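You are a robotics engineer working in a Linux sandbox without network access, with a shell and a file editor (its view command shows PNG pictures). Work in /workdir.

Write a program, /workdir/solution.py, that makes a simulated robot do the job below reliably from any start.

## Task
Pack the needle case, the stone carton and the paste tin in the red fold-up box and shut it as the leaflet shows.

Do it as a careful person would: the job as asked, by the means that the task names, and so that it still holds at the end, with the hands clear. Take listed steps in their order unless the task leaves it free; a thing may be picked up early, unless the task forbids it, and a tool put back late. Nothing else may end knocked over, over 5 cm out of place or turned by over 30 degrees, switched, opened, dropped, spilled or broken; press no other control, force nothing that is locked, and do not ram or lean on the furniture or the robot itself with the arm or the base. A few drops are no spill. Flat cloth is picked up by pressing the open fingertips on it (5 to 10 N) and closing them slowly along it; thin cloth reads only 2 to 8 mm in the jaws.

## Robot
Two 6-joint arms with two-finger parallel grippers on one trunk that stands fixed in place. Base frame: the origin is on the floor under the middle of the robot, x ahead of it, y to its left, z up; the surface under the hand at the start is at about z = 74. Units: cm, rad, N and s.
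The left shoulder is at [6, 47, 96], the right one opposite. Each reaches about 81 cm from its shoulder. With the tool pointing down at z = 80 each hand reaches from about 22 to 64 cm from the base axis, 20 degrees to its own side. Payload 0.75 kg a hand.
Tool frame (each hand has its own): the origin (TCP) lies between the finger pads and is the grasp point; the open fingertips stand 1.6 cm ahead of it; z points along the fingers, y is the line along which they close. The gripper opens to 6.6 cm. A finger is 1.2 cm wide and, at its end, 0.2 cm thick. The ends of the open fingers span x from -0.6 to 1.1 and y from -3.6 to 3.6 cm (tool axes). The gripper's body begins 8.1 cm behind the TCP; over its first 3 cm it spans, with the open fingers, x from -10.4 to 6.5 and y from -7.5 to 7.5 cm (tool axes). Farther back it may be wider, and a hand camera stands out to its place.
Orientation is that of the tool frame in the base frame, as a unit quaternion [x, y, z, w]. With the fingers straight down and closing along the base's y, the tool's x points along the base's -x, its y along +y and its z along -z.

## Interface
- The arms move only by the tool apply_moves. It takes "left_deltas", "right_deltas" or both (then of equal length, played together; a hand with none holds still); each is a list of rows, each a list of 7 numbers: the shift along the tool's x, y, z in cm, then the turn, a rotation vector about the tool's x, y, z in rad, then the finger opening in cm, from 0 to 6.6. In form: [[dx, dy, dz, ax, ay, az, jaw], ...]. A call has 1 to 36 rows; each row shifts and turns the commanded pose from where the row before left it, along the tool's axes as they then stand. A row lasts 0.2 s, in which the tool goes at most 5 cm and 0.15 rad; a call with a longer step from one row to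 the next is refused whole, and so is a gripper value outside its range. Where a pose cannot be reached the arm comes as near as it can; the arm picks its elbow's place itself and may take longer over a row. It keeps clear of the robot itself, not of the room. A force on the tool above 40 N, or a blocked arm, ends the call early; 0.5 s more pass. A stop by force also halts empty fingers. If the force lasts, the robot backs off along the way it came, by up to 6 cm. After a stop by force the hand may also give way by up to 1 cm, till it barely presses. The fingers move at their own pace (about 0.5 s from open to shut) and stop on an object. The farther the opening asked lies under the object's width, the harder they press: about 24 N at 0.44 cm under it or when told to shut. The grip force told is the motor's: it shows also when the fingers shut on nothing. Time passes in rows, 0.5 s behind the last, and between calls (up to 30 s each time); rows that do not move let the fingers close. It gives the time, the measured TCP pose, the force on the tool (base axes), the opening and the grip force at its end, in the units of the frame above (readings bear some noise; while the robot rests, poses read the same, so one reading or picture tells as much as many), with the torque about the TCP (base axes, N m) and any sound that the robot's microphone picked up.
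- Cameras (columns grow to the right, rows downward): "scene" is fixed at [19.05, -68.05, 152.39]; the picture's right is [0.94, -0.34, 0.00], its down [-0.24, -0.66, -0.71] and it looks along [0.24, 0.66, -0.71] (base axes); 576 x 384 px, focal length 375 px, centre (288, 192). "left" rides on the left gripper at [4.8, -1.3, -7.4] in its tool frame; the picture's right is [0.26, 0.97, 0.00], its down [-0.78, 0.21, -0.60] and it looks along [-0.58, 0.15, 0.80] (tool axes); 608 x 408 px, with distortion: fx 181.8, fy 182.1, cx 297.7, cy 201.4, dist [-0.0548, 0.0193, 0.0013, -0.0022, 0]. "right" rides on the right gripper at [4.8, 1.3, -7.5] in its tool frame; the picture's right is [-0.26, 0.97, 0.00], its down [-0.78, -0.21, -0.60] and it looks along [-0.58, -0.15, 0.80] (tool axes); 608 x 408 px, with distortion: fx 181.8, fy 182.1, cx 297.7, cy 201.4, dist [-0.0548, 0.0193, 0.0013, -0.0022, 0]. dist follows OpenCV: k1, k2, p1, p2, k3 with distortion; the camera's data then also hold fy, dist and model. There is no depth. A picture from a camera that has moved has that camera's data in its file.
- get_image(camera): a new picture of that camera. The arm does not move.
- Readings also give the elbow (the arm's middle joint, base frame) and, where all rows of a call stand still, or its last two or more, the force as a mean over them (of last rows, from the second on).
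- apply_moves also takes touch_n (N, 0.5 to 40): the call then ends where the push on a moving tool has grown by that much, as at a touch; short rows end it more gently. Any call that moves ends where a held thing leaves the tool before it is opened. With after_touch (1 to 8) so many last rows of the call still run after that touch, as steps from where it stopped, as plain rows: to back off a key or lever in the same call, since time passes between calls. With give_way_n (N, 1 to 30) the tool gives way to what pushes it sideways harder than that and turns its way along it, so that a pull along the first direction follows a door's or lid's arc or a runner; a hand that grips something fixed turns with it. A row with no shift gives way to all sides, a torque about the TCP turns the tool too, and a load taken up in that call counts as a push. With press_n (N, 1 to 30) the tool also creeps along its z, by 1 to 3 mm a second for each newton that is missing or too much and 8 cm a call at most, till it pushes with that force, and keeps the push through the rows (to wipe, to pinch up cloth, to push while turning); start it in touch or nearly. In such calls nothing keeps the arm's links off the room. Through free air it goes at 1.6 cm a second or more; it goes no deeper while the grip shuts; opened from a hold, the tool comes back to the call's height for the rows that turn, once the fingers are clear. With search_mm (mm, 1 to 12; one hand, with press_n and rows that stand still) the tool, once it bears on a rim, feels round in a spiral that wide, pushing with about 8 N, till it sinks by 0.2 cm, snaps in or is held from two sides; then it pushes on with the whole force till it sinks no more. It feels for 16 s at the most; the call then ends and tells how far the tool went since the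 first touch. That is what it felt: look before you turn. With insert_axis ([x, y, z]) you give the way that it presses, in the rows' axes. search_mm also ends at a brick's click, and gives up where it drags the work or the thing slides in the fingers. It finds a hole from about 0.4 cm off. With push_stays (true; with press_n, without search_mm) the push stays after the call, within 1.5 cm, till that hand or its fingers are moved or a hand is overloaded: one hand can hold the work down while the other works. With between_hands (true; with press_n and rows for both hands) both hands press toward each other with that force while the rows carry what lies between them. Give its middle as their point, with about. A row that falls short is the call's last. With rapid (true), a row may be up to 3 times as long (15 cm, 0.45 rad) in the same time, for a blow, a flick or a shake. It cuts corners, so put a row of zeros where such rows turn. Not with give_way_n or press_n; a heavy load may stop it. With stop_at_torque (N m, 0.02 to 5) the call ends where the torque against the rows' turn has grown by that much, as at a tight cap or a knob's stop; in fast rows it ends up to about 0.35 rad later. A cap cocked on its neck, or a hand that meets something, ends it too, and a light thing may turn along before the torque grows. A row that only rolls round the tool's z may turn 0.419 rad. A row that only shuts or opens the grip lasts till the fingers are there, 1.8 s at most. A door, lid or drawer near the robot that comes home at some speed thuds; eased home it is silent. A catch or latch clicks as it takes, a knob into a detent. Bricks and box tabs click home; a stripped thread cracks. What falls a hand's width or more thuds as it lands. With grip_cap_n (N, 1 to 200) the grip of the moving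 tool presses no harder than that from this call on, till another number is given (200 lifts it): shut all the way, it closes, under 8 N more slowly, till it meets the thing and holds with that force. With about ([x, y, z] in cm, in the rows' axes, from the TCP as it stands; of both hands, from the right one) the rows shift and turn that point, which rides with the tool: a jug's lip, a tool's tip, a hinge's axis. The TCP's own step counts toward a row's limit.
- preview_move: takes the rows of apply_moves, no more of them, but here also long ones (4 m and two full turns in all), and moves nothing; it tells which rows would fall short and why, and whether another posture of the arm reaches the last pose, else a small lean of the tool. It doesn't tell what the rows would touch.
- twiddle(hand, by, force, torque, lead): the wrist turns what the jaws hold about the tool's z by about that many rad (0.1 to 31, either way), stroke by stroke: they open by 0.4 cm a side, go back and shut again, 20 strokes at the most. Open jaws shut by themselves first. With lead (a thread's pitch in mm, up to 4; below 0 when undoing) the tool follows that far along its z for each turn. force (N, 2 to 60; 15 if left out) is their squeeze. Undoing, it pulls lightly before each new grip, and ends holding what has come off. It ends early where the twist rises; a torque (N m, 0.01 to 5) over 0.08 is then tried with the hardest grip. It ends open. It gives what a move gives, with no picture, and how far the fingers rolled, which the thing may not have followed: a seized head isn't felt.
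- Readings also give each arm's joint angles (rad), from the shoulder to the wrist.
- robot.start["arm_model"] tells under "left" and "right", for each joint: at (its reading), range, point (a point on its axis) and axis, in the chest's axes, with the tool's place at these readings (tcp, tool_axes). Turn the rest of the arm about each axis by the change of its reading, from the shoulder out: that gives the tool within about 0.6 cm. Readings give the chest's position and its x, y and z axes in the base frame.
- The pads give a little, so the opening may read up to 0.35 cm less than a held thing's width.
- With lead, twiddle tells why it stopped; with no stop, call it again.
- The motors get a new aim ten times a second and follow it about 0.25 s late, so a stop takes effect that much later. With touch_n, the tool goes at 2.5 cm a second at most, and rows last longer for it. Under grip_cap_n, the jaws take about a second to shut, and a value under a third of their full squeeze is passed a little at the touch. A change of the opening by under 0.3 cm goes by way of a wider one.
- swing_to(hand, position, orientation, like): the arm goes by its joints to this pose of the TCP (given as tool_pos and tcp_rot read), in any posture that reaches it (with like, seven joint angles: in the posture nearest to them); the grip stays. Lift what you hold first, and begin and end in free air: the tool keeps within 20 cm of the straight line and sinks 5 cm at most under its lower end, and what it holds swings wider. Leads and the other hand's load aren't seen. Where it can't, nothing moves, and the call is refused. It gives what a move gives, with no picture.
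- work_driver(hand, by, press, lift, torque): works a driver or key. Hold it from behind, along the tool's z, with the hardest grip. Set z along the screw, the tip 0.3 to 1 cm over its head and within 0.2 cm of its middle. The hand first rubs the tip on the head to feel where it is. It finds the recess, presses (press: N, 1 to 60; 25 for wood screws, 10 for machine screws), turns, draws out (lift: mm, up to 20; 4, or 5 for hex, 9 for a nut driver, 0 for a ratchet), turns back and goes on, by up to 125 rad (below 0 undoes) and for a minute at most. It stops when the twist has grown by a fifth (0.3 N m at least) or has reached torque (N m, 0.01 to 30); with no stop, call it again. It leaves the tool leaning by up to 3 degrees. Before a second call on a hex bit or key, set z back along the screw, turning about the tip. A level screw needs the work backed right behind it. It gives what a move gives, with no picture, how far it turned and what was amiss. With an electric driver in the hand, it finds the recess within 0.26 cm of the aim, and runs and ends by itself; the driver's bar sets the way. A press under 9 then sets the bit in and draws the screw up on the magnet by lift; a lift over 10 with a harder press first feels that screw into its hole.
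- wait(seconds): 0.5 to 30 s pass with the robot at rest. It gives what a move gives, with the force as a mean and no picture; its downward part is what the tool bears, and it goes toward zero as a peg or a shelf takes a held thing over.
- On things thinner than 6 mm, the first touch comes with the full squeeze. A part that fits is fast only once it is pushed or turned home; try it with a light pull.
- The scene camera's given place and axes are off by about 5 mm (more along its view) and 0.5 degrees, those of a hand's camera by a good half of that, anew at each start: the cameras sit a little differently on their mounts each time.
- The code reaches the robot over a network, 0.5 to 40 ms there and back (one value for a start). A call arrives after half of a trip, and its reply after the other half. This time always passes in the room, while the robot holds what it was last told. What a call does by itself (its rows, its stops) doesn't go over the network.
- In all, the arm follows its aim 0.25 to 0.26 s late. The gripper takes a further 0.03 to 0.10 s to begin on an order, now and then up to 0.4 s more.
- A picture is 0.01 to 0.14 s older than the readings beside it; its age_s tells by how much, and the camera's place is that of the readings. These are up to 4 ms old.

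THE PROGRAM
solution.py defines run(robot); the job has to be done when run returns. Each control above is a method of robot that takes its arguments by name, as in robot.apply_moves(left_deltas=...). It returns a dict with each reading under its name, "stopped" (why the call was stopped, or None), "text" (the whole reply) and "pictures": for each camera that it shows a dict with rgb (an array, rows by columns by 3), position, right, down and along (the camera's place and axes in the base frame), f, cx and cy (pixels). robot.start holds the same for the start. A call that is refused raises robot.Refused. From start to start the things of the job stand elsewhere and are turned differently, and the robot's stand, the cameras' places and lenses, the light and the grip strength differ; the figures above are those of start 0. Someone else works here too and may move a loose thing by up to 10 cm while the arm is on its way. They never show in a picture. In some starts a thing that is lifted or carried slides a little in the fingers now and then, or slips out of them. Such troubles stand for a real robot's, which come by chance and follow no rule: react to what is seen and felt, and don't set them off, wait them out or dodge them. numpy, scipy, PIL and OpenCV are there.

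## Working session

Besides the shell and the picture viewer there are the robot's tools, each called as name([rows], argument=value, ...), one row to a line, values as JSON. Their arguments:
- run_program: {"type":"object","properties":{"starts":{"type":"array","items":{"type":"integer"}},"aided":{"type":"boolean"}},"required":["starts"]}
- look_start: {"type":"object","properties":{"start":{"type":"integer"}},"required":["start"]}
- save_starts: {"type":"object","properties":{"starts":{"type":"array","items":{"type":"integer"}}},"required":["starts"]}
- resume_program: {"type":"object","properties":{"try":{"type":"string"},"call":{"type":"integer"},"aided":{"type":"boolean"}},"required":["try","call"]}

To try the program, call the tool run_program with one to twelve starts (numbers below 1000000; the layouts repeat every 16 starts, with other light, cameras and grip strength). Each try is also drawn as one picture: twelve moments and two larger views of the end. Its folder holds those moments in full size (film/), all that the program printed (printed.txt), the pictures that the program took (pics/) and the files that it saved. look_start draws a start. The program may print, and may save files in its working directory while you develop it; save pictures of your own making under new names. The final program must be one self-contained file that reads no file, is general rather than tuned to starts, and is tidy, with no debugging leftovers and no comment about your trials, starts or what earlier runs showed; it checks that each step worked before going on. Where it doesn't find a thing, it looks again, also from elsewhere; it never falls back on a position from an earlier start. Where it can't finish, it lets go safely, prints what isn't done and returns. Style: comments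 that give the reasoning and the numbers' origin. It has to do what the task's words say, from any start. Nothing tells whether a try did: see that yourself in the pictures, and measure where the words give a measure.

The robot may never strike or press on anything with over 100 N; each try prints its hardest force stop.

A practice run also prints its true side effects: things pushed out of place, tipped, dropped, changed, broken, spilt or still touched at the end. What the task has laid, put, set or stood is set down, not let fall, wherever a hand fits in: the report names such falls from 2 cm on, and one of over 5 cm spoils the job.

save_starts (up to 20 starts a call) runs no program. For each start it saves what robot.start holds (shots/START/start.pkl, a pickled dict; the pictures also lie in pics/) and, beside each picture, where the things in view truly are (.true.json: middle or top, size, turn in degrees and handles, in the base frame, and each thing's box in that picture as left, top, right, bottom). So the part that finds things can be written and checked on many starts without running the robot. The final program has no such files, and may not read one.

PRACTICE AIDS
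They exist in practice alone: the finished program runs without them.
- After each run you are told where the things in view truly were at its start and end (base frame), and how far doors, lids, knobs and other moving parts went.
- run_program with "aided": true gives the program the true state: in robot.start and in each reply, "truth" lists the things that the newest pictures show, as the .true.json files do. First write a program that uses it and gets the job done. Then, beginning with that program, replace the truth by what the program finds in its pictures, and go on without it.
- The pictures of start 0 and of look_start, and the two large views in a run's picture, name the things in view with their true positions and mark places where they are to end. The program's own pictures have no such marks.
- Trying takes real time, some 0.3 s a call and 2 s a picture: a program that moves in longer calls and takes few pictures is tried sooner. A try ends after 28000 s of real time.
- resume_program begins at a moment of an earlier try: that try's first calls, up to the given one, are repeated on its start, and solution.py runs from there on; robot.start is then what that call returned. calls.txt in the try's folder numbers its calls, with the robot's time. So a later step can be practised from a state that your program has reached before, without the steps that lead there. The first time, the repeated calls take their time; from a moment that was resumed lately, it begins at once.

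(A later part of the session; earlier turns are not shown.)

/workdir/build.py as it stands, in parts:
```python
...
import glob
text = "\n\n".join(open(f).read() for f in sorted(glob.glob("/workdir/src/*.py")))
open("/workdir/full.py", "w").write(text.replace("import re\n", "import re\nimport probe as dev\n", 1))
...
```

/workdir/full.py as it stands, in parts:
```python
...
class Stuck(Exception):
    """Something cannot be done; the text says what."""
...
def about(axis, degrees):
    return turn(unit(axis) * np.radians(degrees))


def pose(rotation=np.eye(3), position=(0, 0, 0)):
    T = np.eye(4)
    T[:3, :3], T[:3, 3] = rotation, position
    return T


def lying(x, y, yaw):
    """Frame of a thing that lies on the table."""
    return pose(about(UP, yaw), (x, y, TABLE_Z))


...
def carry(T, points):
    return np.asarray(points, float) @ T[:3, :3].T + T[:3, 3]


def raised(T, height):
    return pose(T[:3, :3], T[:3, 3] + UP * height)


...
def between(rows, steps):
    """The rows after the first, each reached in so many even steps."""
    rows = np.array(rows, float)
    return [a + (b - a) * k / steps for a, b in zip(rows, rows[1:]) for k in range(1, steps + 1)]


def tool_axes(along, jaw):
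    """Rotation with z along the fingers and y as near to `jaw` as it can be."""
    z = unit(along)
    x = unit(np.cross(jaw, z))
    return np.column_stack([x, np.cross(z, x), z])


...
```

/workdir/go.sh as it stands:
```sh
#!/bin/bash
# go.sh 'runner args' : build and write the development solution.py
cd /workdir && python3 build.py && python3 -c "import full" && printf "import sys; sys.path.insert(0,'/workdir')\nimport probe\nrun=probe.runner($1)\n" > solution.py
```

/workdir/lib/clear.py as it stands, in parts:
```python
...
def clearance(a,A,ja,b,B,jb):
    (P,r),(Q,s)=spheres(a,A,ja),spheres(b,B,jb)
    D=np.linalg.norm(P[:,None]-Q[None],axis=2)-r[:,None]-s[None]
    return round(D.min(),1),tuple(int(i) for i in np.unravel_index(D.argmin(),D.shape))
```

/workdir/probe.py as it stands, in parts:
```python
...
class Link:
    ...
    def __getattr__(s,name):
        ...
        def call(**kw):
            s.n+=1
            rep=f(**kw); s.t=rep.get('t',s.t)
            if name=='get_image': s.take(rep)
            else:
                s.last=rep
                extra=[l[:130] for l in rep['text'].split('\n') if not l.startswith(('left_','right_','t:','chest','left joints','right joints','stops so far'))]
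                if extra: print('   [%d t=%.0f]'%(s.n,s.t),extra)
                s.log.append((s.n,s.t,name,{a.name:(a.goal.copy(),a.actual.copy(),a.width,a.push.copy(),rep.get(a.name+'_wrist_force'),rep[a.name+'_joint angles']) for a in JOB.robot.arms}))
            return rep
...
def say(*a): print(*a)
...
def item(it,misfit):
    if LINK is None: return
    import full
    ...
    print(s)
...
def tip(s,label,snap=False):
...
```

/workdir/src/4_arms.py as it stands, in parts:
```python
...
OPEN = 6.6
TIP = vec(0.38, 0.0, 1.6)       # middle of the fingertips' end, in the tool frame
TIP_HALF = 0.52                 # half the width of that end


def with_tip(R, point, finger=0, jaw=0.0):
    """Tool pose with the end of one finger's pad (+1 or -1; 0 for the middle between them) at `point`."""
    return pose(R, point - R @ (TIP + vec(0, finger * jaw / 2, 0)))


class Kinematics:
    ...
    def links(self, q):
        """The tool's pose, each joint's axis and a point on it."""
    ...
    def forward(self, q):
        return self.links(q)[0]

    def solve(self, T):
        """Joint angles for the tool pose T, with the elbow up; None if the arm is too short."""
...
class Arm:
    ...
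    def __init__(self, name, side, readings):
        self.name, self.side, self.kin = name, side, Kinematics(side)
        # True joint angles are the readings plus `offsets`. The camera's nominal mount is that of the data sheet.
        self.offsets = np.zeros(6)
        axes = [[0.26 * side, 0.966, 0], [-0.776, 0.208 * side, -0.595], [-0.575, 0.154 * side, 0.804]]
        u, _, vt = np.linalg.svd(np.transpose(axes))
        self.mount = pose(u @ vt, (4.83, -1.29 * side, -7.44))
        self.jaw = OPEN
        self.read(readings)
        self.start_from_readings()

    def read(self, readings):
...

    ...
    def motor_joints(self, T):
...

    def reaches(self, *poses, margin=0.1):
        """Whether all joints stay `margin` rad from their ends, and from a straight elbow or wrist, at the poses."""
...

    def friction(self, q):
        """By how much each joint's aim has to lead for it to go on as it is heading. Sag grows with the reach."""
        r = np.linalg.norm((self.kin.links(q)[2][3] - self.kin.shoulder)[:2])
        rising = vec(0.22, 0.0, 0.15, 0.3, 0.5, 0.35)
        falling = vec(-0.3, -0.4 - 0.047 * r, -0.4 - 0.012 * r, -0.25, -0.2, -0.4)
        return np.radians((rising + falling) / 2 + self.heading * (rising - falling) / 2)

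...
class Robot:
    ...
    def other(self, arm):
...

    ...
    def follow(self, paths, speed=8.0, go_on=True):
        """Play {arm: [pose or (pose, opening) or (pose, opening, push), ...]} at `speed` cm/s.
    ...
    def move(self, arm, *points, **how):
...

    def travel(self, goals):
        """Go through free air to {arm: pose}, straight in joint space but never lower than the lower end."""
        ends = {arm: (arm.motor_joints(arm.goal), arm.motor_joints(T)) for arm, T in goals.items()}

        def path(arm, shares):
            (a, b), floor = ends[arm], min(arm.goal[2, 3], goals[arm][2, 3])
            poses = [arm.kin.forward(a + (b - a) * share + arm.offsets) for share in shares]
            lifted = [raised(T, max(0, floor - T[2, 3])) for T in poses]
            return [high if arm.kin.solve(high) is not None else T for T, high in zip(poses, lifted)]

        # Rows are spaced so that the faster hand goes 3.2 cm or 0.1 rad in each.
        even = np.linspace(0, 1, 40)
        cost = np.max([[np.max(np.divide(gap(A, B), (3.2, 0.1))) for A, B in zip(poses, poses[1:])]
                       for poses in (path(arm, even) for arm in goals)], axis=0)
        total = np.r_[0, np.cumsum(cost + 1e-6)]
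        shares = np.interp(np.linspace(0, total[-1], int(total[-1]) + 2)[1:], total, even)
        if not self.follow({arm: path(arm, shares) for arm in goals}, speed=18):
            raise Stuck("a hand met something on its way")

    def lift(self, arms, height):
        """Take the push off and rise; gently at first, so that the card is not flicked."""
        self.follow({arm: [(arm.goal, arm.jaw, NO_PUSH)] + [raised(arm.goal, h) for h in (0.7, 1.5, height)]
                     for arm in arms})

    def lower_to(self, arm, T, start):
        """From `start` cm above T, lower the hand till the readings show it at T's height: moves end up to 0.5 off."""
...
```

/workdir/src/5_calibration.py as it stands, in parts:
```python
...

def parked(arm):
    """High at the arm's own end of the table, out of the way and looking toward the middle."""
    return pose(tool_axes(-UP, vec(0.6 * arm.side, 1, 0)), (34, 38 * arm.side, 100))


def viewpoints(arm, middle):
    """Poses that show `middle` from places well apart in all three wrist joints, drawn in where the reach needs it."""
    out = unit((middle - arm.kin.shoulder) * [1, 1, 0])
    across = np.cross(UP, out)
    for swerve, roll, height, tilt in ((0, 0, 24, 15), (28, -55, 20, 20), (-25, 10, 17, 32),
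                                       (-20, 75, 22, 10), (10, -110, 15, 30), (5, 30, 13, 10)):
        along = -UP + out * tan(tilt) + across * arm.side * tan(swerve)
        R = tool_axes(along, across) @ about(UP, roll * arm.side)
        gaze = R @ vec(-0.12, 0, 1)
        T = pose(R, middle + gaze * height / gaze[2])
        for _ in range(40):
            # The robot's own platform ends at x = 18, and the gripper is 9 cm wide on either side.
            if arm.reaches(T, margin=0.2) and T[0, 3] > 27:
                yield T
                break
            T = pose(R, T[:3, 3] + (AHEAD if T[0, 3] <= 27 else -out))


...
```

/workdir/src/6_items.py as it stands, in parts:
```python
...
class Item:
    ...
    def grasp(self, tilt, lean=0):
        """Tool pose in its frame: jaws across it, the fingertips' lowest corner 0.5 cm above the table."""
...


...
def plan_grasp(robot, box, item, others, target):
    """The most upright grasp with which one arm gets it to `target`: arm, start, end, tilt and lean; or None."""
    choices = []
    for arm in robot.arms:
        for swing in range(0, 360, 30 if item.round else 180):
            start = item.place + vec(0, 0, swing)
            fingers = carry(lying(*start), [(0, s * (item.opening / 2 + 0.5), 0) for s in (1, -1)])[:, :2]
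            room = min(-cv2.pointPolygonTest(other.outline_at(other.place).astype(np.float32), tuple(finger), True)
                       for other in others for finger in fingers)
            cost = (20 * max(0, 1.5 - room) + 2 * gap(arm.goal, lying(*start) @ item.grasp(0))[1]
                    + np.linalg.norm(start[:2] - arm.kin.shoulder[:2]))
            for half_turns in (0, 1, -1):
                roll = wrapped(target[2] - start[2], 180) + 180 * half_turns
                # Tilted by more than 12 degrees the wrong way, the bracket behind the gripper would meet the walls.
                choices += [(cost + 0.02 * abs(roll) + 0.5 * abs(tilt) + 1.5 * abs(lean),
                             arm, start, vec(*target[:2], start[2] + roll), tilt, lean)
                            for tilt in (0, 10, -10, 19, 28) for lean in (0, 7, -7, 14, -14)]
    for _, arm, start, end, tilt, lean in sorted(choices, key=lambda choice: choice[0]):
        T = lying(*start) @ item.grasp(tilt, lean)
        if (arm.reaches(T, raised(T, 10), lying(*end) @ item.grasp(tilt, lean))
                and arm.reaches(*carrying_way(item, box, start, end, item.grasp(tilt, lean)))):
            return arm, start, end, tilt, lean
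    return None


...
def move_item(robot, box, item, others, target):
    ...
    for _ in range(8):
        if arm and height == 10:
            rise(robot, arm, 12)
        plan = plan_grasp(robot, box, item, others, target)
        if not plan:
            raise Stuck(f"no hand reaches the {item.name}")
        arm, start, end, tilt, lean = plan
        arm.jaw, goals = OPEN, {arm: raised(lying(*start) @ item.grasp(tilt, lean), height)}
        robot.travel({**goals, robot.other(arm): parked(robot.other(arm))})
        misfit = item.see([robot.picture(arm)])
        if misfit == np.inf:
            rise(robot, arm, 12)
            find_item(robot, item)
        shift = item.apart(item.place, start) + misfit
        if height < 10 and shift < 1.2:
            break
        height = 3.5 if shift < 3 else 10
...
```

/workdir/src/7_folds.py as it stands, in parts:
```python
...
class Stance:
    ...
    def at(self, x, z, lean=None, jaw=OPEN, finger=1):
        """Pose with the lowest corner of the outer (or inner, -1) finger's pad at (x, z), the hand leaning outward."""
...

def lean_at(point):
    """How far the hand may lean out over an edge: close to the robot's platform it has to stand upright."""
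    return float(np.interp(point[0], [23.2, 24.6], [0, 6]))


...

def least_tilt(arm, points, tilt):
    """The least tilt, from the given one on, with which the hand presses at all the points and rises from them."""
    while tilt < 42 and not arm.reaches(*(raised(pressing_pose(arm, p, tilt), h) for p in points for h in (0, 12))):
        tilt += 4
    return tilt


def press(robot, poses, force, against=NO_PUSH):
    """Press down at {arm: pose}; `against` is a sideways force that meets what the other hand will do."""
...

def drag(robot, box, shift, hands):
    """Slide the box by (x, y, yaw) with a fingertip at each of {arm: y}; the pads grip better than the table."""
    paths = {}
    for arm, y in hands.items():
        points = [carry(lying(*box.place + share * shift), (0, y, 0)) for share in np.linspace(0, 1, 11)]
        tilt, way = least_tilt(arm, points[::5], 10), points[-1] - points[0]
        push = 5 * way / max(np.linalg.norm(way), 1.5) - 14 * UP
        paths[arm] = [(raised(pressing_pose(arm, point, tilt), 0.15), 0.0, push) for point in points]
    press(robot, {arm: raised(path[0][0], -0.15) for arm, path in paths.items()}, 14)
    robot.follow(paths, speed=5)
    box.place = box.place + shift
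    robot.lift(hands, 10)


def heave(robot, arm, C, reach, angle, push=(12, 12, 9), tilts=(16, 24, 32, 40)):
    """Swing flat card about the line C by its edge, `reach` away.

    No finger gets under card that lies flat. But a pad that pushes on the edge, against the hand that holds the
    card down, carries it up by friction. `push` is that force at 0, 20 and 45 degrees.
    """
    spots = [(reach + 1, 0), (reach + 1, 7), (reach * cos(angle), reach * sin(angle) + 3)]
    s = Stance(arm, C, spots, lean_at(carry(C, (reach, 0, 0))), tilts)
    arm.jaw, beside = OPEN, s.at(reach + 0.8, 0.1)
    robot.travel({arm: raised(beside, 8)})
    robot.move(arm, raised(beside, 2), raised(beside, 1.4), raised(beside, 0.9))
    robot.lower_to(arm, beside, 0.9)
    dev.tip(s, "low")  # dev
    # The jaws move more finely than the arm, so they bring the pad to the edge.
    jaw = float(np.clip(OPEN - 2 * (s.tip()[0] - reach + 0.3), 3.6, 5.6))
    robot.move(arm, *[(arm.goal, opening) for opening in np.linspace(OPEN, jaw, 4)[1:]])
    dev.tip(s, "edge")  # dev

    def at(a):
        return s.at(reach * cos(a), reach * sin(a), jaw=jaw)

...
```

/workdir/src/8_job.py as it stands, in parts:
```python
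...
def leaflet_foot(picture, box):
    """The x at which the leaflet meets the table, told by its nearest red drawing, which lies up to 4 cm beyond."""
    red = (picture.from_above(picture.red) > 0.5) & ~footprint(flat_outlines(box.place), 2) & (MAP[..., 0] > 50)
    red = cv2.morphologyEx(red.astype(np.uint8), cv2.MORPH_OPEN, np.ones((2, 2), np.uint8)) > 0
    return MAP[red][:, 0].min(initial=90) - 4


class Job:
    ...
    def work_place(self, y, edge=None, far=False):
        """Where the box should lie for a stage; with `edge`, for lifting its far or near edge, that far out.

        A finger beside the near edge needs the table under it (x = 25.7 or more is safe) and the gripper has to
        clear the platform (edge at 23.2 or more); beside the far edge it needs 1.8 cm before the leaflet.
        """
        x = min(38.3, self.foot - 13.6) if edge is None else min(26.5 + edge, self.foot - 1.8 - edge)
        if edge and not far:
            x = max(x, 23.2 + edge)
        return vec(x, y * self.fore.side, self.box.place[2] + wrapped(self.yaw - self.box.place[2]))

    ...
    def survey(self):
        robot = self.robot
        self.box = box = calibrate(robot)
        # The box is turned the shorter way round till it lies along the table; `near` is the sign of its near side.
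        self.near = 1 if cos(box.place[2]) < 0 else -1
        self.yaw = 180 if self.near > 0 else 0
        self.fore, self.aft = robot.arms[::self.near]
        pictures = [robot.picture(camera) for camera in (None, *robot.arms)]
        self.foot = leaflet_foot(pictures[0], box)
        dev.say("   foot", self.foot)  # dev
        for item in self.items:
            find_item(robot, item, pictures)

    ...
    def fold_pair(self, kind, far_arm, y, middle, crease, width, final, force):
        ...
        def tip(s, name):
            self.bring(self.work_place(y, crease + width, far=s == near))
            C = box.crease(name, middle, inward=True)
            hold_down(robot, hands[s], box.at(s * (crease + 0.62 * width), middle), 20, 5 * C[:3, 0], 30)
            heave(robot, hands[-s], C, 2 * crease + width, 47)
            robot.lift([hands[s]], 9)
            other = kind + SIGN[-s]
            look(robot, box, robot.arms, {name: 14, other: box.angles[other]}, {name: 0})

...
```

```bash
cd /workdir && python3 - <<'E'
import re
def sub(f,a,b,cnt=1):
    s=open(f).read(); assert a in s,(f,a); open(f,'w').write(s.replace(a,b,cnt))
f='src/4_arms.py'
sub(f,'''TIP_HALF = 0.52                 # half the width of that end
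''','''TIP_HALF = 0.52                 # half the width of that end
# The gripper as balls (x, y, z, radius) in the tool frame: its bar, the bracket behind, the camera and the wrist.
BODY = np.array([(0, y, -9.8, 2.4) for y in (-5.2, -2.6, 0, 2.6, 5.2)]
                + [(-7.8, 0, -10.8, 2.8), (4.8, 0, -8.3, 2.4), (0, 0, -14, 3.5), (0, 0, -20, 4)])
PLATFORM_X, PLATFORM_Z = 17.8, 83.5     # front edge of the plate that the arms stand on
LEAFLET_LEAN = 28
''')
sub(f,'''        self.jaw = OPEN
        self.read(readings)
''','''        self.jaw = OPEN
        self.leaflet_x = np.inf
        self.read(readings)
''')
sub(f,'''    def friction(self, q):''','''    def has_room(self, T):
        """Whether the gripper clears the leaflet and the platform, the latter by the motors' reckoning too."""
        (x, y, z), r = carry(T, BODY[:, :3]).T, BODY[:, 3]
        before_leaflet = (self.leaflet_x - x) * cos(LEAFLET_LEAN) + (z - TABLE_Z) * sin(LEAFLET_LEAN)
        if np.any((before_leaflet < r + 0.3) & (abs(y) < 24 + r)) or self.kin.solve(T) is None:
            return False
        x = np.minimum(x, carry(self.kin.forward(self.motor_joints(T)), BODY[:, :3])[:, 0])
        return not np.any((x - r < PLATFORM_X + 0.6) & (z - r < PLATFORM_Z))

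    def hull(self, T):
        """Centres and radii of balls that cover the gripper, the fingers and the forearm."""
        fingers = [(0, s * (self.jaw / 2 + y), z, r)
                   for s in (1, -1) for y, z, r in ((0.4, 0.9, 0.7), (1.0, -1.5, 1.5), (1.5, -4.5, 2.2))]
        balls = np.vstack([BODY, fingers])
        elbow, wrist = self.kin.links(self.motor_joints(T) + self.offsets)[2][2:4]
        return np.vstack([carry(T, balls[:, :3]), between([wrist, elbow], 5)]), np.r_[balls[:, 3], [3.4] * 5]

    def parked(self):
        """High at the arm's own end of the table, out of the way and looking toward the middle."""
        return pose(tool_axes(-UP, vec(0.6 * self.side, 1, 0)), (34, 38 * self.side, 100))

    def path(self, A, B, shares):
        """Poses on the way from A to B that is straight in joint space but never lower than the lower end."""
        a, b, floor = self.motor_joints(A), self.motor_joints(B), min(A[2, 3], B[2, 3])
        poses = [self.kin.forward(a + (b - a) * share + self.offsets) for share in shares]
        lifted = [raised(T, max(0, floor - T[2, 3])) for T in poses]
        return [high if self.kin.solve(high) is not None else T for T, high in zip(poses, lifted)]

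    def friction(self, q):''')
s=open(f).read()
i=s.index('    def travel(self, goals):'); j=s.index('    def lift(self')
s=s[:i]+'''    def clearance(self, stops):
        """The least distance between the arms on their ways through the stops, each of them {arm: pose}."""
        least = np.inf
        for A, B in zip(stops, stops[1:]):
            ways = ([arm.hull(T) for T in arm.path(A[arm], B[arm], np.linspace(0, 1, 16))] for arm in self.arms)
            for (P, r), (Q, s) in zip(*ways):
                least = min(least, np.min(np.linalg.norm(P[:, None] - Q, axis=2) - r[:, None] - s))
        return least

    def travel(self, goals):
        """Go through free air to {arm: pose}. Where the arms would meet, they first draw back toward their ends."""
        now = {arm: arm.goal for arm in self.arms}
        free = [arm for arm in self.arms if arm in goals or arm.goal[2, 3] > TABLE_Z + 8 and not arm.push.any()]
        plans = []
        for share in (0, 0.12, 0.25, 0.5, 0.9):
            def drawn_back(poses):
                return {arm: arm.path(T, arm.parked(), [share])[0] if arm in free else T for arm, T in poses.items()}

            stops = [now, drawn_back(now), drawn_back({**now, **goals}), {**drawn_back(now), **goals}]
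            stops = stops if share else [now, {**now, **goals}]
            plans.append((min(self.clearance(stops), 2.5) - share, stops))
            if plans[-1][0] > 1.5:
                break
        stops = max(plans, key=lambda plan: plan[0])[1]
        dev.say("   travel", [round(c, 1) for c, _ in plans]) if len(plans) > 1 else None  # dev
        paths, even = {arm: [] for arm in (free if len(stops) > 2 else goals)}, np.linspace(0, 1, 30)
        for A, B in zip(stops, stops[1:]):
            # Rows are spaced so that the faster hand goes 3.2 cm or 0.1 rad in each.
            cost = np.max([[np.max(np.divide(gap(S, T), (3.2, 0.1))) for S, T in zip(poses, poses[1:])]
                           for poses in (arm.path(A[arm], B[arm], even) for arm in paths)], axis=0)
            total = np.r_[0, np.cumsum(cost + 1e-6)]
            shares = np.interp(np.linspace(0, total[-1], int(total[-1]) + 2)[1:], total, even)
            for arm in paths:
                paths[arm] += arm.path(A[arm], B[arm], shares)
        if not self.follow(paths, speed=18):
            raise Stuck("a hand met something on its way")

'''+s[j:]
open(f,'w').write(s)
f='src/5_calibration.py'
s=open(f).read(); i=s.index('def parked'); j=s.index('def viewpoints'); open(f,'w').write(s[:i]+s[j:])
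import glob
for f in glob.glob('src/*.py'):
    s=open(f).read()
    s=s.replace('parked(robot.other(arm))','robot.other(arm).parked()')
    s=re.sub(r'(?<![\w.])parked\((arm|holder)\)',r'\1.parked()',s); open(f,'w').write(s)
f='src/7_folds.py'
s=open(f).read(); i=s.index('def lean_at'); j=s.index('def least_tilt')
s=s[:i]+'''def lean_at(arm, point):
    """How far the hand leans out over an edge: enough to keep the inner finger off the card, less if room is scarce."""
    return float(np.interp(min(point[0] - 24, arm.leaflet_x - 2 - point[0]), [0, 1], [4, 6]))


def pressing_pose(arm, point, tilt):
    """Shut fingers on flat card; the hand is tilted back toward its own end and leans off what stands near."""
    away = -LEFT * arm.side
    R = tool_axes(away * tan(tilt) - UP, np.cross(UP, away))
    poses = [with_tip(about(LEFT, lean * np.sign(36 - point[0])) @ R, point + UP * (CARD + TIP_HALF * sin(tilt)))
             for lean in range(0, 20, 2)]
    return next(filter(arm.has_room, poses), poses[0])


'''+s[j:]
s=s.replace('lean_at(carry(','lean_at(arm, carry(')
i=s.index('def drag('); j=s.index('def heave(')
s=s[:i]+'''def drag(robot, box, shift, hands):
    """Slide the box by (x, y, yaw) with a fingertip at each of {arm: y}; the pads grip better than the table."""
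    paths, ends = {}, {}
    for arm, y in hands.items():
        points = [carry(lying(*box.place + share * shift), (0, y, 0)) for share in np.linspace(0, 1, 11)]
        tilt, way = least_tilt(arm, points[::5], 10), points[-1] - points[0]
        heading = way / max(np.linalg.norm(way), 0.8)
        paths[arm] = [(raised(pressing_pose(arm, p, tilt), 0.15), 0.0, 5 * heading - 14 * UP) for p in points]
        ends[arm] = way + 0.35 * heading        # the play in the joints, which the readings do not show
    press(robot, {arm: raised(path[0][0], -0.15) for arm, path in paths.items()}, 14)
    ends = {arm: carry(arm.actual, TIP) + way for arm, way in ends.items()}
    robot.follow(paths, speed=5)
    for _ in range(3):
        short = {arm: (end - carry(arm.actual, TIP)) * [1, 1, 0] for arm, end in ends.items()}
        if np.abs([*short.values()]).max() < 0.25:
            break
        robot.follow({arm: [pose(position=np.clip(short[arm], -1, 1)) @ arm.goal] for arm in hands}, speed=3)
    box.place = box.place + shift
    robot.lift(hands, 10)


'''+s[j:]
s=s.replace('''    robot.move(arm, raised(beside, 2), raised(beside, 1.4), raised(beside, 0.9))
    robot.lower_to(arm, beside, 0.9)
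''','''    robot.move(arm, raised(beside, 2.6), raised(beside, 2), raised(beside, 1.5))
    dev.tip(s, "above")  # dev
    beside = s.at(reach + 0.8 + 0.8 * (reach + 0.8 - s.tip()[0]), 0.1)     # moves end up to 0.5 cm off
    robot.move(arm, raised(beside, 1.3), raised(beside, 0.9), speed=3)
    robot.lower_to(arm, beside, 0.9)
''')
open(f,'w').write(s)
f='src/8_job.py'
sub(f,'lies up to 4 cm beyond','shows up to 5 cm beyond'); sub(f,'.min(initial=90) - 4','.min(initial=90) - 5')
sub(f,'''        A finger beside the near edge needs the table under it (x = 25.7 or more is safe) and the gripper has to
        clear the platform (edge at 23.2 or more); beside the far edge it needs 1.8 cm before the leaflet.
        """
        x = min(38.3, self.foot - 13.6) if edge is None else min(26.5 + edge, self.foot - 1.8 - edge)
        if edge and not far:
            x = max(x, 23.2 + edge)
''','''        A finger beside the near edge needs the table under it (x = 25.7 or more is safe) and the gripper has to
        clear the platform; beside the far edge it needs 1.8 cm before the leaflet.
        """
        x = min(38.3, self.foot - 14.7) if edge is None else min(26.5 + edge, self.foot - (1.8 if far else 0.7) - edge)
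''')
sub(f,'''        self.foot = leaflet_foot(pictures[0], box)
''','''        self.foot = self.fore.leaflet_x = self.aft.leaflet_x = leaflet_foot(pictures[0], box)
''')
sub(f,'box.at(s * (crease + 0.62 * width), middle)','box.at(s * (crease + 2.3), middle)')
f='src/6_items.py'
sub(f,'''        if (arm.reaches(T, raised(T, 10), lying(*end) @ item.grasp(tilt, lean))
''','''        if (arm.reaches(T, raised(T, 10), lying(*end) @ item.grasp(tilt, lean)) and arm.has_room(T)
''')
f='probe.py'
sub(f,"rep[a.name+'_joint angles'])","rep[a.name+'_joint angles'],a.heading.copy(),a.motor_joints(a.goal))")
E
./go.sh "last=3,snaps=(2,3)"; grep -n "parked" src/*.py | head -20
```

```text
long line 1701             self.inspect({arm: view_y, holder: hold_y}, *({n
src/4_arms.py:124:    def parked(self):
src/4_arms.py:257:                return {arm: arm.path(T, arm.parked(), [share])[0] if arm in free else T for arm, T in poses.items()}
src/5_calibration.py:120:        robot.swing(arm, arm.parked())
src/5_calibration.py:134:            robot.travel({arm: arm.parked()})
src/6_items.py:106:        robot.travel({arm: pose(arm.parked()[:3, :3], (x, y * arm.side, 100)) for arm in robot.arms})
src/6_items.py:169:        robot.travel({**goals, robot.other(arm): robot.other(arm).parked()})
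src/7_folds.py:264:    robot.travel({holder: holder.parked()})
src/8_job.py:64:        robot.travel({arm: arm.parked() for arm in robot.arms})
src/8_job.py:314:        print("The hands could not be parked:", trouble)
```

run_program(starts=[14,13], aided=true)

```text
start 14: the program ran to its end; ended at 541 s after 249 calls; force stops 1, the hardest at 49 N; side effects: none; picture: runs/054_start14/film.png
truly, at the start (base frame, cm): needle case middle [27.2, 36.3, 74.9], turned 82.0 degrees; red fold-up box inside top [37.5, 2.6, 74.3], turned -177.0 degrees; stone carton middle [46.8, -40.1, 75.0], turned 171.0 degrees; paste tin middle [49.1, 26.5, 75.0], turned -112.0 degrees; red fold-up box middle [37.5, 2.8, 74.1], turned -177.0 degrees; red fold-up box back wall middle [38.0, -8.3, 74.1], turned to -0.0 degrees (shut 90.0, open 0.0); red fold-up box right back ear middle [26.4, -8.8, 74.1], turned to 0.0 degrees (shut 90.0, open 0.0); red fold-up box inner wall middle [36.8, 19.3, 74.1], turned to 0.0 degrees (shut 90.0, open 0.0); red fold-up box lid middle [38.5, -18.8, 74.1], turned to 0.0 degrees (shut 90.0, open 0.0); red fold-up box wall top middle [36.9, 16.6, 74.1], turned to -0.0 degrees (shut 90.0, open 0.0); red fold-up box right lid wing middle [27.9, -19.6, 74.1], turned to 0.0 degrees (shut 90.0, open 0.0); red fold-up box front wall middle [37.0, 13.8, 74.1], turned to -0.0 degrees (shut 90.0, open 0.0); red fold-up box left front ear middle [48.5, 14.5, 74.1], turned to -0.0 degrees (shut 90.0, open 0.0); red fold-up box right side middle [25.9, 2.2, 74.1], turned to 0.0 degrees (shut 90.0, open 0.0); red fold-up box left back ear middle [49.5, -7.7, 74.1], turned to 0.0 degrees (shut 90.0, open 0.0); red fold-up box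 left lid wing middle [49.0, -18.7, 74.1], turned to 0.0 degrees (shut 90.0, open 0.0)
truly, at the end (base frame, cm): needle case middle [27.2, 36.3, 74.9], turned 82.0 degrees; red fold-up box inside top [38.8, 0.8, 74.3], turned 179.0 degrees; stone carton middle [46.8, -40.1, 75.0], turned 171.0 degrees; paste tin middle [49.7, 33.1, 75.0], turned -83.0 degrees; red fold-up box middle [38.8, 0.9, 74.1], turned 179.0 degrees; red fold-up box left front ear middle [45.4, 9.8, 76.7], turned to 75.7 degrees (shut 90.0, open 0.0); red fold-up box right front ear middle [32.3, 10.0, 77.0], turned to 77.7 degrees (shut 90.0, open 0.0); red fold-up box back wall middle [38.6, -10.2, 74.2], turned to 0.9 degrees (shut 90.0, open 0.0); red fold-up box lid middle [38.4, -20.7, 74.2], turned to -1.1 degrees (shut 90.0, open 0.0); red fold-up box front wall middle [39.1, 12.0, 74.2], turned to 0.1 degrees (shut 90.0, open 0.0); red fold-up box left back ear middle [45.2, -7.4, 76.7], turned to 93.3 degrees (shut 90.0, open 0.0); red fold-up box right back ear middle [31.8, -7.2, 76.9], turned to 91.4 degrees (shut 90.0, open 0.0); red fold-up box wall top middle [39.1, 14.7, 74.2], turned to -0.0 degrees (shut 90.0, open 0.0); red fold-up box left side middle [48.1, 0.7, 76.6], turned to 87.5 degrees (shut 90.0, open 0.0); red fold-up box right side middle [29.3, 1.1, 76.5], turned to 81.4 degrees (shut 90.0, open 0.0); red fold-up box inner wall middle [39.2, 17.4, 74.2], turned to 0.0 degrees (shut 90.0, open 0.0)
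truly, parts that move: red fold-up box back wall turns from 90 (shut) to 0 (open) degrees: -0 at the start, -0.2 to 16.5 on the way, 0.9 at the end; red fold-up box right back ear turns from 90 (shut) to 0 (open) degrees: 0 at the start, -22.5 to 154.5 on the way, 91.4 at the end; red fold-up box inner wall turns from 90 (shut) to 0 (open) degrees: 0 at the start, 0 to 0 on the way, 0 at the end; red fold-up box lid turns from 90 (shut) to 0 (open) degrees: 0 at the start, -1.4 to 0.8 on the way, -1.1 at the end; red fold-up box wall top turns from 90 (shut) to 0 (open) degrees: -0 at the start, -0 to -0 on the way, -0 at the end; red fold-up box right lid wing turns from 90 (shut) to 0 (open) degrees: 0 at the start, 0 to 5.6 on the way, 1.1 at the end; red fold-up box front wall turns from 90 (shut) to 0 (open) degrees: -0 at the start, -0 to 3.5 on the way, 0.1 at the end; red fold-up box left front ear turns from 90 (shut) to 0 (open) degrees: -0 at the start, -45.4 to 130.4 on the way, 75.7 at the end
ok

start 13: the program ran to its end; ended at 468 s after 220 calls; force stops 1, the hardest at 49 N; side effects: none; picture: runs/054_start13/film.png
truly, at the start (base frame, cm): needle case middle [42.9, 42.9, 74.9], turned -117.0 degrees; red fold-up box inside top [34.3, -4.3, 74.3], turned -19.0 degrees; stone carton middle [28.3, -50.7, 75.0], turned -93.0 degrees; paste tin middle [31.7, 38.6, 75.0], turned -74.0 degrees; red fold-up box middle [34.2, -4.4, 74.1], turned -19.0 degrees; red fold-up box left lid wing middle [31.5, 19.8, 74.1], turned to 0.0 degrees (shut 90.0, open 0.0); red fold-up box lid middle [41.3, 16.0, 74.1], turned to 0.0 degrees (shut 90.0, open 0.0); red fold-up box lid flap middle [44.7, 25.5, 74.1], turned to 0.0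 degrees (shut 90.0, open 0.0); red fold-up box front wall middle [30.6, -14.9, 74.1], turned to -0.0 degrees (shut 90.0, open 0.0); red fold-up box back wall middle [37.9, 6.0, 74.1], turned to -0.0 degrees (shut 90.0, open 0.0); red fold-up box left back ear middle [27.0, 9.8, 74.1], turned to 0.0 degrees (shut 90.0, open 0.0); red fold-up box left front ear middle [19.6, -11.2, 74.1], turned to -0.0 degrees (shut 90.0, open 0.0); red fold-up box wall top middle [29.7, -17.5, 74.1], turned to -0.0 degrees (shut 90.0, open 0.0); red fold-up box inner wall middle [28.8, -20.0, 74.1], turned to 0.0 degrees (shut 90.0, open 0.0); red fold-up box left side middle [23.3, -0.6, 74.1], turned to 0.0 degrees (shut 90.0, open 0.0); red fold-up box right lid wing middle [51.4, 12.8, 74.1], turned to 0.0 degrees (shut 90.0, open 0.0)
truly, at the end (base frame, cm): needle case middle [42.9, 42.9, 74.9], turned -117.0 degrees; red fold-up box inside top [38.4, -1.1, 74.3], turned 3.0 degrees; stone carton middle [28.3, -50.7, 75.0], turned -93.0 degrees; paste tin middle [31.7, 38.6, 75.0], turned -74.0 degrees; red fold-up box middle [38.4, -1.3, 74.1], turned 3.0 degrees; red fold-up box right front ear middle [45.5, -9.9, 76.9], turned to 78.1 degrees (shut 90.0, open 0.0); red fold-up box front wall middle [39.0, -12.4, 74.2], turned to 0.1 degrees (shut 90.0, open 0.0); red fold-up box left side middle [29.5, -1.8, 76.6], turned to 94.6 degrees (shut 90.0, open 0.0); red fold-up box wall top middle [39.2, -15.1, 74.2], turned to -0.0 degrees (shut 90.0, open 0.0); red fold-up box left front ear middle [28.1, -12.4, 76.7], turned to -41.4 degrees (shut 90.0, open 0.0); red fold-up box back wall middle [37.9, 9.8, 74.2], turned to 0.9 degrees (shut 90.0, open 0.0); red fold-up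 box lid middle [37.3, 20.3, 74.2], turned to -1.2 degrees (shut 90.0, open 0.0); red fold-up box right back ear middle [44.8, 7.2, 76.8], turned to 93.6 degrees (shut 90.0, open 0.0); red fold-up box right side middle [47.9, -0.8, 76.6], turned to 83.3 degrees (shut 90.0, open 0.0); red fold-up box inner wall middle [39.3, -17.8, 74.2], turned to -0.0 degrees (shut 90.0, open 0.0); red fold-up box left back ear middle [26.4, 6.7, 76.8], turned to -83.1 degrees (shut 90.0, open 0.0)
truly, parts that move: red fold-up box left lid wing turns from 90 (shut) to 0 (open) degrees: 0 at the start, 0 to 5.5 on the way, 1.1 at the end; red fold-up box lid turns from 90 (shut) to 0 (open) degrees: 0 at the start, -1.2 to 0.1 on the way, -1.2 at the end; red fold-up box lid flap turns from 90 (shut) to 0 (open) degrees: 0 at the start, 0 to 0.3 on the way, 0.3 at the end; red fold-up box front wall turns from 90 (shut) to 0 (open) degrees: -0 at the start, -0 to 2.4 on the way, 0.1 at the end; red fold-up box back wall turns from 90 (shut) to 0 (open) degrees: -0 at the start, -0.1 to 15.8 on the way, 0.9 at the end; red fold-up box left back ear turns from 90 (shut) to 0 (open) degrees: 0 at the start, -140.1 to 0.3 on the way, -83.1 at the end; red fold-up box left front ear turns from 90 (shut) to 0 (open) degrees: -0 at the start, -74.3 to 0.2 on the way, -41.4 at the end; red fold-up box wall top turns from 90 (shut) to 0 (open) degrees: -0 at the start, -0 to -0 on the way, -0 at the end
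ok
```

```bash
cd /workdir && for s in 14 13; do grep -v "camera" runs/054_start$s/log.txt | sed -n '/STAGE 2/,$p' | cut -c1-200; echo -----; done
```

```text
STAGE 2 fold up the sides #43 t=84 real 56
  LOOK #52 t=100 votes 236/59 at [ 37.6   6.6 180.9] err 0.0 0.1 -0 | 
   travel [np.float64(-1.8), np.float64(-0.4), np.float64(-0.5), np.float64(-0.8), np.float64(-1.2)]
   [54 t=105] ["right hand out of reach, approached as far as the arm can: row 9 (row 9: the arm would meet the robot's body; short by 0.6 cm and "]
   [55 t=106] ["right hand out of reach, approached as far as the arm can: row 1 (row 1: the arm would meet the robot's body; short by 2.6 cm and "]
   [56 t=107] ["right hand out of reach, approached as far as the arm can: row 1 (row 1: the arm would meet the robot's body; short by 3.0 cm and "]
   [57 t=108] ["right hand out of reach, approached as far as the arm can: row 1 (row 1: the arm would meet the robot's body; short by 3.4 cm and "]
    . above [23.94  0.24  1.34] w 6.59 F [ 2. -1.  3.] tilt 16
    . low [23.74  0.36  0.04] w 6.55 F [-7.  5.  5.] tilt 16
    . edge [23.07  0.3   0.03] w 4.77 F [1. 0. 4.] tilt 16
    . down [22.83  0.4   0.08] w 4.92 F [8. 3. 3.] tilt 16
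    . top [14.58 -0.02 15.45] w 4.74 F [ 9. -8. -1.] tilt 16
     snap top #67 s+=3
   [69 t=129] ["right hand out of reach, approached as far as the arm can: row 2 (row 2: the arm would meet the robot's body; short by 1.5 cm and "]
  LOOK #72 t=131 votes 267/80 at [ 37.5   5.9 182.3] err -0.0 0.1 -1 | 
NOT DONE tip (1, 'side+')
    . above [23.94  0.3   1.18] w 6.59 F [ 3. -2.  2.] tilt 16
    . low [23.89  0.34  0.08] w 6.59 F [-1.  2.  3.] tilt 16
    . edge [23.32  0.47  0.05] w 4.55 F [2. 0. 3.] tilt 16
    . down [23.3   0.5  -0.01] w 4.7 F [ 26. -11.   2.] tilt 16
    . top [15.5   0.51 16.17] w 4.51 F [14. -7.  2.] tilt 16
     snap top #84 back=16 w+=6 front=4 s+=47 s-=8
  LOOK #88 t=159 votes 267/74 at [ 37.2   6.7 185.8] err 0.1 -0.1 -0 | back 0(1) w+ 0(1) front 0(0) s+ 9(10) s- -0(1)
   travel [np.float64(-0.8), np.float64(1.6)]
   [90 t=165] ['stopped in row 12 (right hand): the force on the tool passed its limit at 49 N (the readings are from after the stop); the command']
  LOOK #95 t=173 votes 207/72 at [ 38.8   7.4 181.4] err 0.0 0.0 -1 | 
  LOOK #103 t=184 votes 205/85 at [ 38.4   7.2 181.5] err 0.0 0.1 -1 | 
   travel [np.float64(1.1), np.float64(1.0), np.float64(0.8), np.float64(0.6), np.float64(0.2)]
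   [107 t=194] ["right hand out of reach, approached as far as the arm can: row 6 (row 6: the arm would meet the robot's body; short by 0.3 cm and "]
    . above [24.   -0.04  1.55] w 6.59 F [4. 8. 2.] tilt 16
    . low [24.04  0.34 -0.02] w 6.59 F [ 4. 11.  9.] tilt 16
    . edge [23.19  0.23 -0.02] w 4.33 F [ 6. 11.  9.] tilt 16
    . down [23.14  0.    0.1 ] w 4.33 F [13.  7.  3.] tilt 16
    . top [15.75  0.52 14.4 ] w 4.22 F [11. 11. -0.] tilt 16
     snap top #114 back=12 front=3 s+=43 s-=37
  LOOK #118 t=213 votes 251/65 at [ 38.4   7.4 179.9] err -0.0 0.1 -0 | back 0(2) s+ 17(21) s- 12(13)
   travel [np.float64(-0.0), np.float64(1.5), np.float64(1.3), np.float64(1.1), np.float64(0.7)]
  LOOK #125 t=226 votes 232/117 at [ 37.4   7.1 179.7] err -0.0 0.2 -0 | 
   travel [np.float64(-3.6), np.float64(-1.5), np.float64(1.3), np.float64(1.0), np.float64(0.6)]
    . edge [5.03 0.27 0.02] w 6.59 F [ 8. -0.  8.] tilt 30
    . over [-2.44  0.31  1.76] w 3.29 F [ 9. -1. 13.] tilt 30
     snap over #133 front=0 fe-=-45 be-=-45 s-=151
  LOOK #137 t=260 votes 217/67 at [ 37.6   7.5 180.3] err -0.0 -0.1 -1 | fe- -20(-21) be- -11(-21) s- 93(89)
   travel [np.float64(0.7), np.float64(1.5), np.float64(1.3), np.float64(1.1), np.float64(0.7)]
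  LOOK #145 t=274 votes 209/115 at [ 38.9   7.  180.4] err 0.1 0.0 -1 | be- -11(-21)
   travel [np.float64(1.3), np.float64(1.2), np.float64(1.1), np.float64(0.8), np.float64(0.4)]
  LOOK #152 t=285 votes 209/103 at [ 38.2   7.1 180.5] err 0.0 0.1 -0 | be- -11(-21)
    . edge [4.27 0.15 0.09] w 6.59 F [5. 5. 3.] tilt 30
    . over [-1.23 -0.62  1.12] w 3.4 F [18. 10. 22.] tilt 30
     snap over #160 be+=-22 s+=144 fe+=-23
  LOOK #164 t=316 votes 137/41 at [ 38.3   7.  180.3] err 0.0 0.2 -1 | be+ -10(-9) s+ 86(85) be- -11(-21) fe+ -10(-9)
CHECKPOINT 3 call 164
STAGE 3 fold in the ears #164 t=316 real 219
   travel [np.float64(0.6), np.float64(1.5), np.float64(1.3), np.float64(1.1), np.float64(0.7)]
  LOOK #173 t=331 votes 165/70 at [ 38.7   1.2 179.6] err 0.0 0.1 -0 | be- -11(-21)
   travel [np.float64(0.9), np.float64(0.8), np.float64(0.7), np.float64(0.4), np.float64(0.0)]
  LOOK #178 t=345 votes 99/38 at [ 39.1   1.8 179.5] err 0.0 0.1 -0 | be- -11(-20)
     snap front ear+ #181 s+=81 fe+=130
  LOOK #184 t=369 votes 146/31 at [ 39.2   1.8 179.8] err 0.0 0.1 -0 | s+ 87(81?) be- -11(-20) fe+ 80(130?)
     snap front ear- #187 fe-=130 s-=82
  LOOK #192 t=395 votes 300/33 at [ 39.2   1.7 179.7] err 0.0 0.1 -0 | fe- 78(76) be- -13(-20) fe+ 55(76)
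NOT DONE fold ('front ear', <full.Arm object at 0x7f802f3563c0>, <full.Arm object at 0x7f80419eec10>, 12, -16, 68)
  LOOK #200 t=409 votes 185/53 at [ 38.7   0.9 178.5] err -0.0 0.0 -1 | be- -15(-20) fe+ 55(76)
  LOOK #205 t=420 votes 109/29 at [ 38.6   1.3 178. ] err -0.4 0.1 -1 | s+ 87(81) be- -15(-20) fe+ 57(76)
     snap front ear+ #208 s+=78 fe+=132
  LOOK #213 t=443 votes 324/20 at [ 38.9   1.2 178.6] err -0.1 -0.0 -0 | fe+ 78(78)
  LOOK #220 t=456 votes 192/58 at [ 38.8   1.2 178.9] err 0.1 0.0 -0 | 
   travel [np.float64(-0.4), np.float64(1.5), np.float64(1.3), np.float64(1.1), np.float64(0.7)]
  LOOK #225 t=470 votes 130/9 at [ 38.8   1.1 178.7] err 0.0 0.2 -0 | s+ 83(78)
     snap back ear+ #228 be+=104 s+=86
     snap back ear+ #233 be+=154 s+=82
  LOOK #236 t=505 votes 130/24 at [ 39.2   1.4 178.6] err 0.3 0.5 -0 | be+ 92(154?)
     snap back ear- #239 be+=91 be-=103 s-=88
     snap back ear- #244 be-=157
  LOOK #249 t=541 votes 258/17 at [ 38.8   1.1 178.5] err 0.0 0.2 -1 | be- 91(93)
CHECKPOINT 4 call 249
END #249 t=541 real 369
-----
STAGE 2 fold up the sides #37 t=71 real 51
  LOOK #45 t=86 votes 243/37 at [ 37.2  -6.7 349.3] err 0.4 -0.3 0 | 
   travel [np.float64(1.0), np.float64(1.1), np.float64(1.0), np.float64(0.7), np.float64(0.3)]
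  LOOK #54 t=100 votes 224/67 at [ 39.8  -7.  356.5] err 0.4 -0.4 -0 | 
   travel [np.float64(1.3), np.float64(1.3), np.float64(1.2), np.float64(0.9), np.float64(0.5)]
  LOOK #61 t=111 votes 225/67 at [ 40.2  -7.  358.3] err 0.4 -0.4 0 | 
   travel [np.float64(-1.0), np.float64(1.6)]
    . above [23.97 -0.24  1.31] w 6.59 F [3. 2. 2.] tilt 24
    . low [23.77 -0.37  0.12] w 6.59 F [-6. -5.  4.] tilt 24
    . edge [23.34 -0.62  0.34] w 4.74 F [-4. -4.  2.] tilt 24
    . down [23.29 -0.62  0.18] w 4.88 F [15.  3.  4.] tilt 24
    . top [14.43 -0.08 15.54] w 4.7 F [10.  8. -0.] tilt 24
     snap top #72 
  LOOK #76 t=140 votes 281/75 at [ 40.5  -7.4 358.5] err 0.4 -0.5 -0 | s- 6(6)
NOT DONE tip (-1, 'side-')
    . above [23.92 -0.39  1.3 ] w 6.59 F [2. 0. 3.] tilt 24
    . low [23.8  -0.42  0.05] w 6.59 F [-12.  -9.   5.] tilt 24
    . edge [23.32 -0.49  0.15] w 4.7 F [-3. -3.  3.] tilt 24
    . down [23.29 -0.51  0.18] w 4.88 F [14.  1.  1.] tilt 24
    . top [15.51 -0.55 16.13] w 4.74 F [13.  6.  1.] tilt 24
     snap top #88 w-=6 back=16 s-=46 s+=7
  LOOK #92 t=169 votes 282/69 at [ 40.8  -7.8 359.2] err 0.4 -0.5 0 | w- 0(6?) back 0(1) s- 10(10) s+ 1(1)
    . above [24.1  -0.08  1.2 ] w 6.59 F [-2.  2.  2.] tilt 24
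    . low [23.72  0.1   0.05] w 6.59 F [ 3. -6.  5.] tilt 24
    . edge [23.24  0.44  0.22] w 4.81 F [ 3. -3.  3.] tilt 24
    . down [23.22  0.37  0.06] w 4.88 F [12. -1. -2.] tilt 24
    . top [15.52 -0.46 15.51] w 4.77 F [10. -9. -0.] tilt 24
     snap top #105 front=2 back=14 s-=33 s+=40
  LOOK #109 t=199 votes 275/71 at [ 41.   -8.2 362.3] err 0.4 -0.4 -1 | w- 0(6?) back 0(1) s- 15(16) s+ 14(15)
   travel [np.float64(0.7), np.float64(1.5)]
  LOOK #118 t=213 votes 273/114 at [ 40.8  -6.9 360.4] err 0.3 -0.3 -1 | w- 0(1)
   travel [np.float64(-5.1), np.float64(-2.6), np.float64(0.3), np.float64(0.1), np.float64(-0.3)]
    . edge [ 4.76 -0.3   0.12] w 6.59 F [ 6. -1.  7.] tilt 30
    . over [-2.66 -0.3   1.96] w 3.29 F [ 9.  2. 13.] tilt 30
     snap over #126 front=0 fe+=-36 s+=149 be+=-36
  LOOK #130 t=247 votes 218/65 at [ 40.9  -7.1 359.7] err 0.3 -0.4 -0 | fe+ -17(-16) s+ 91(88) be+ -9(-16)
    . edge [4.61 0.06 0.14] w 6.59 F [12. -9.  1.] tilt 30
    . over [-2.89  0.17  1.49] w 3.22 F [ 9. -6. 14.] tilt 30
     snap over #138 be-=-74 fe-=-74 s-=160
  LOOK #142 t=277 votes 169/58 at [ 40.8  -7.2 359.7] err 0.4 -0.3 -0 | be- -9(-41) fe- -10(-41) s- 93(95) be+ -9(-16)
CHECKPOINT 3 call 142
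STAGE 3 fold in the ears #142 t=277 real 191
   travel [np.float64(0.7), np.float64(1.5), np.float64(1.3), np.float64(1.1), np.float64(0.7)]
  LOOK #150 t=292 votes 180/50 at [ 39.   -1.6 360.4] err 0.5 -0.3 0 | be- -9(-41) fe- -10(-41)
   travel [np.float64(0.1), np.float64(0.0), np.float64(-0.1), np.float64(-0.4), np.float64(-0.8)]
  LOOK #158 t=304 votes 187/52 at [ 38.6  -1.2 360.6] err 0.4 -0.3 -0 | be- -9(-41) fe- -10(-41?)
   travel [np.float64(1.3), np.float64(1.2), np.float64(1.1), np.float64(0.8), np.float64(0.4)]
  LOOK #163 t=312 votes 198/73 at [ 38.7  -1.2 360.4] err 0.5 -0.3 -1 | be- -9(-41) fe- -10(-41?)
     snap front ear+ #166 fe+=133 s+=83
  LOOK #169 t=335 votes 94/22 at [ 38.9  -1.1 360. ] err 0.7 -0.2 -1 | be- -9(-41) fe- -4(-41) fe+ 80(133?) s+ 90(82)
     snap front ear- #172 s-=91 fe+=78
  LOOK #177 t=362 votes 283/60 at [ 38.6  -1.1 360.5] err 0.4 -0.2 -1 | be- -9(-41) fe- 80(-42) s- 95(91) fe+ 56(78)
NOT DONE fold ('front ear', <full.Arm object at 0x7fb7cc9e6990>, <full.Arm object at 0x7fb7bc65dbe0>, 12, -16, 68)
  LOOK #182 t=371 votes 85/30 at [ 38.8  -1.3 360.4] err 0.5 -0.3 -1 | be- -9(-41) fe- 80(-42?) s- 95(91?) fe+ 58(78)
     snap front ear+ #185 fe+=132
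  LOOK #190 t=394 votes 283/58 at [ 38.7  -1.3 360.4] err 0.4 -0.3 -1 | be- -9(-41) fe- 80(-42) fe+ 79(78)
  LOOK #195 t=401 votes 134/43 at [ 38.8  -1.4 360.2] err 0.5 -0.4 -1 | be- -9(-41?) fe- 80(-42)
     snap back ear+ #198 s+=91 be+=113
     snap back ear+ #203 s+=84 be+=158
  LOOK #206 t=434 votes 135/34 at [ 38.7  -1.4 360.7] err 0.4 -0.4 -0 | be- -6(-41) fe- 80(-42) be+ 92(94)
   [207 t=436] ['stopped in row 6 (left hand): the force on the tool passed its limit at 49 N (the readings are from after the stop); the commanded']
     snap back ear- #210 be-=-44 s-=83
     snap back ear- #215 be-=-140 s-=115
  LOOK #220 t=468 votes 232/61 at [ 38.9  -1.6 362.8] err 0.5 -0.3 -0 | be- 91(-83) fe- 80(-41) s- 93(95)
CHECKPOINT 4 call 220
END #220 t=468 real 320
-----
```

```bash
cd /workdir && python3 - <<'E'
import cv2,numpy as np
ims=[cv2.imread(f) for f in ('runs/054_start14/fit_192.jpg','runs/054_start13/fit_177.jpg','runs/054_start13/fit_142.jpg')]
cv2.imwrite('v/a.png',np.vstack(ims))
E
```

```text
(no output)
```

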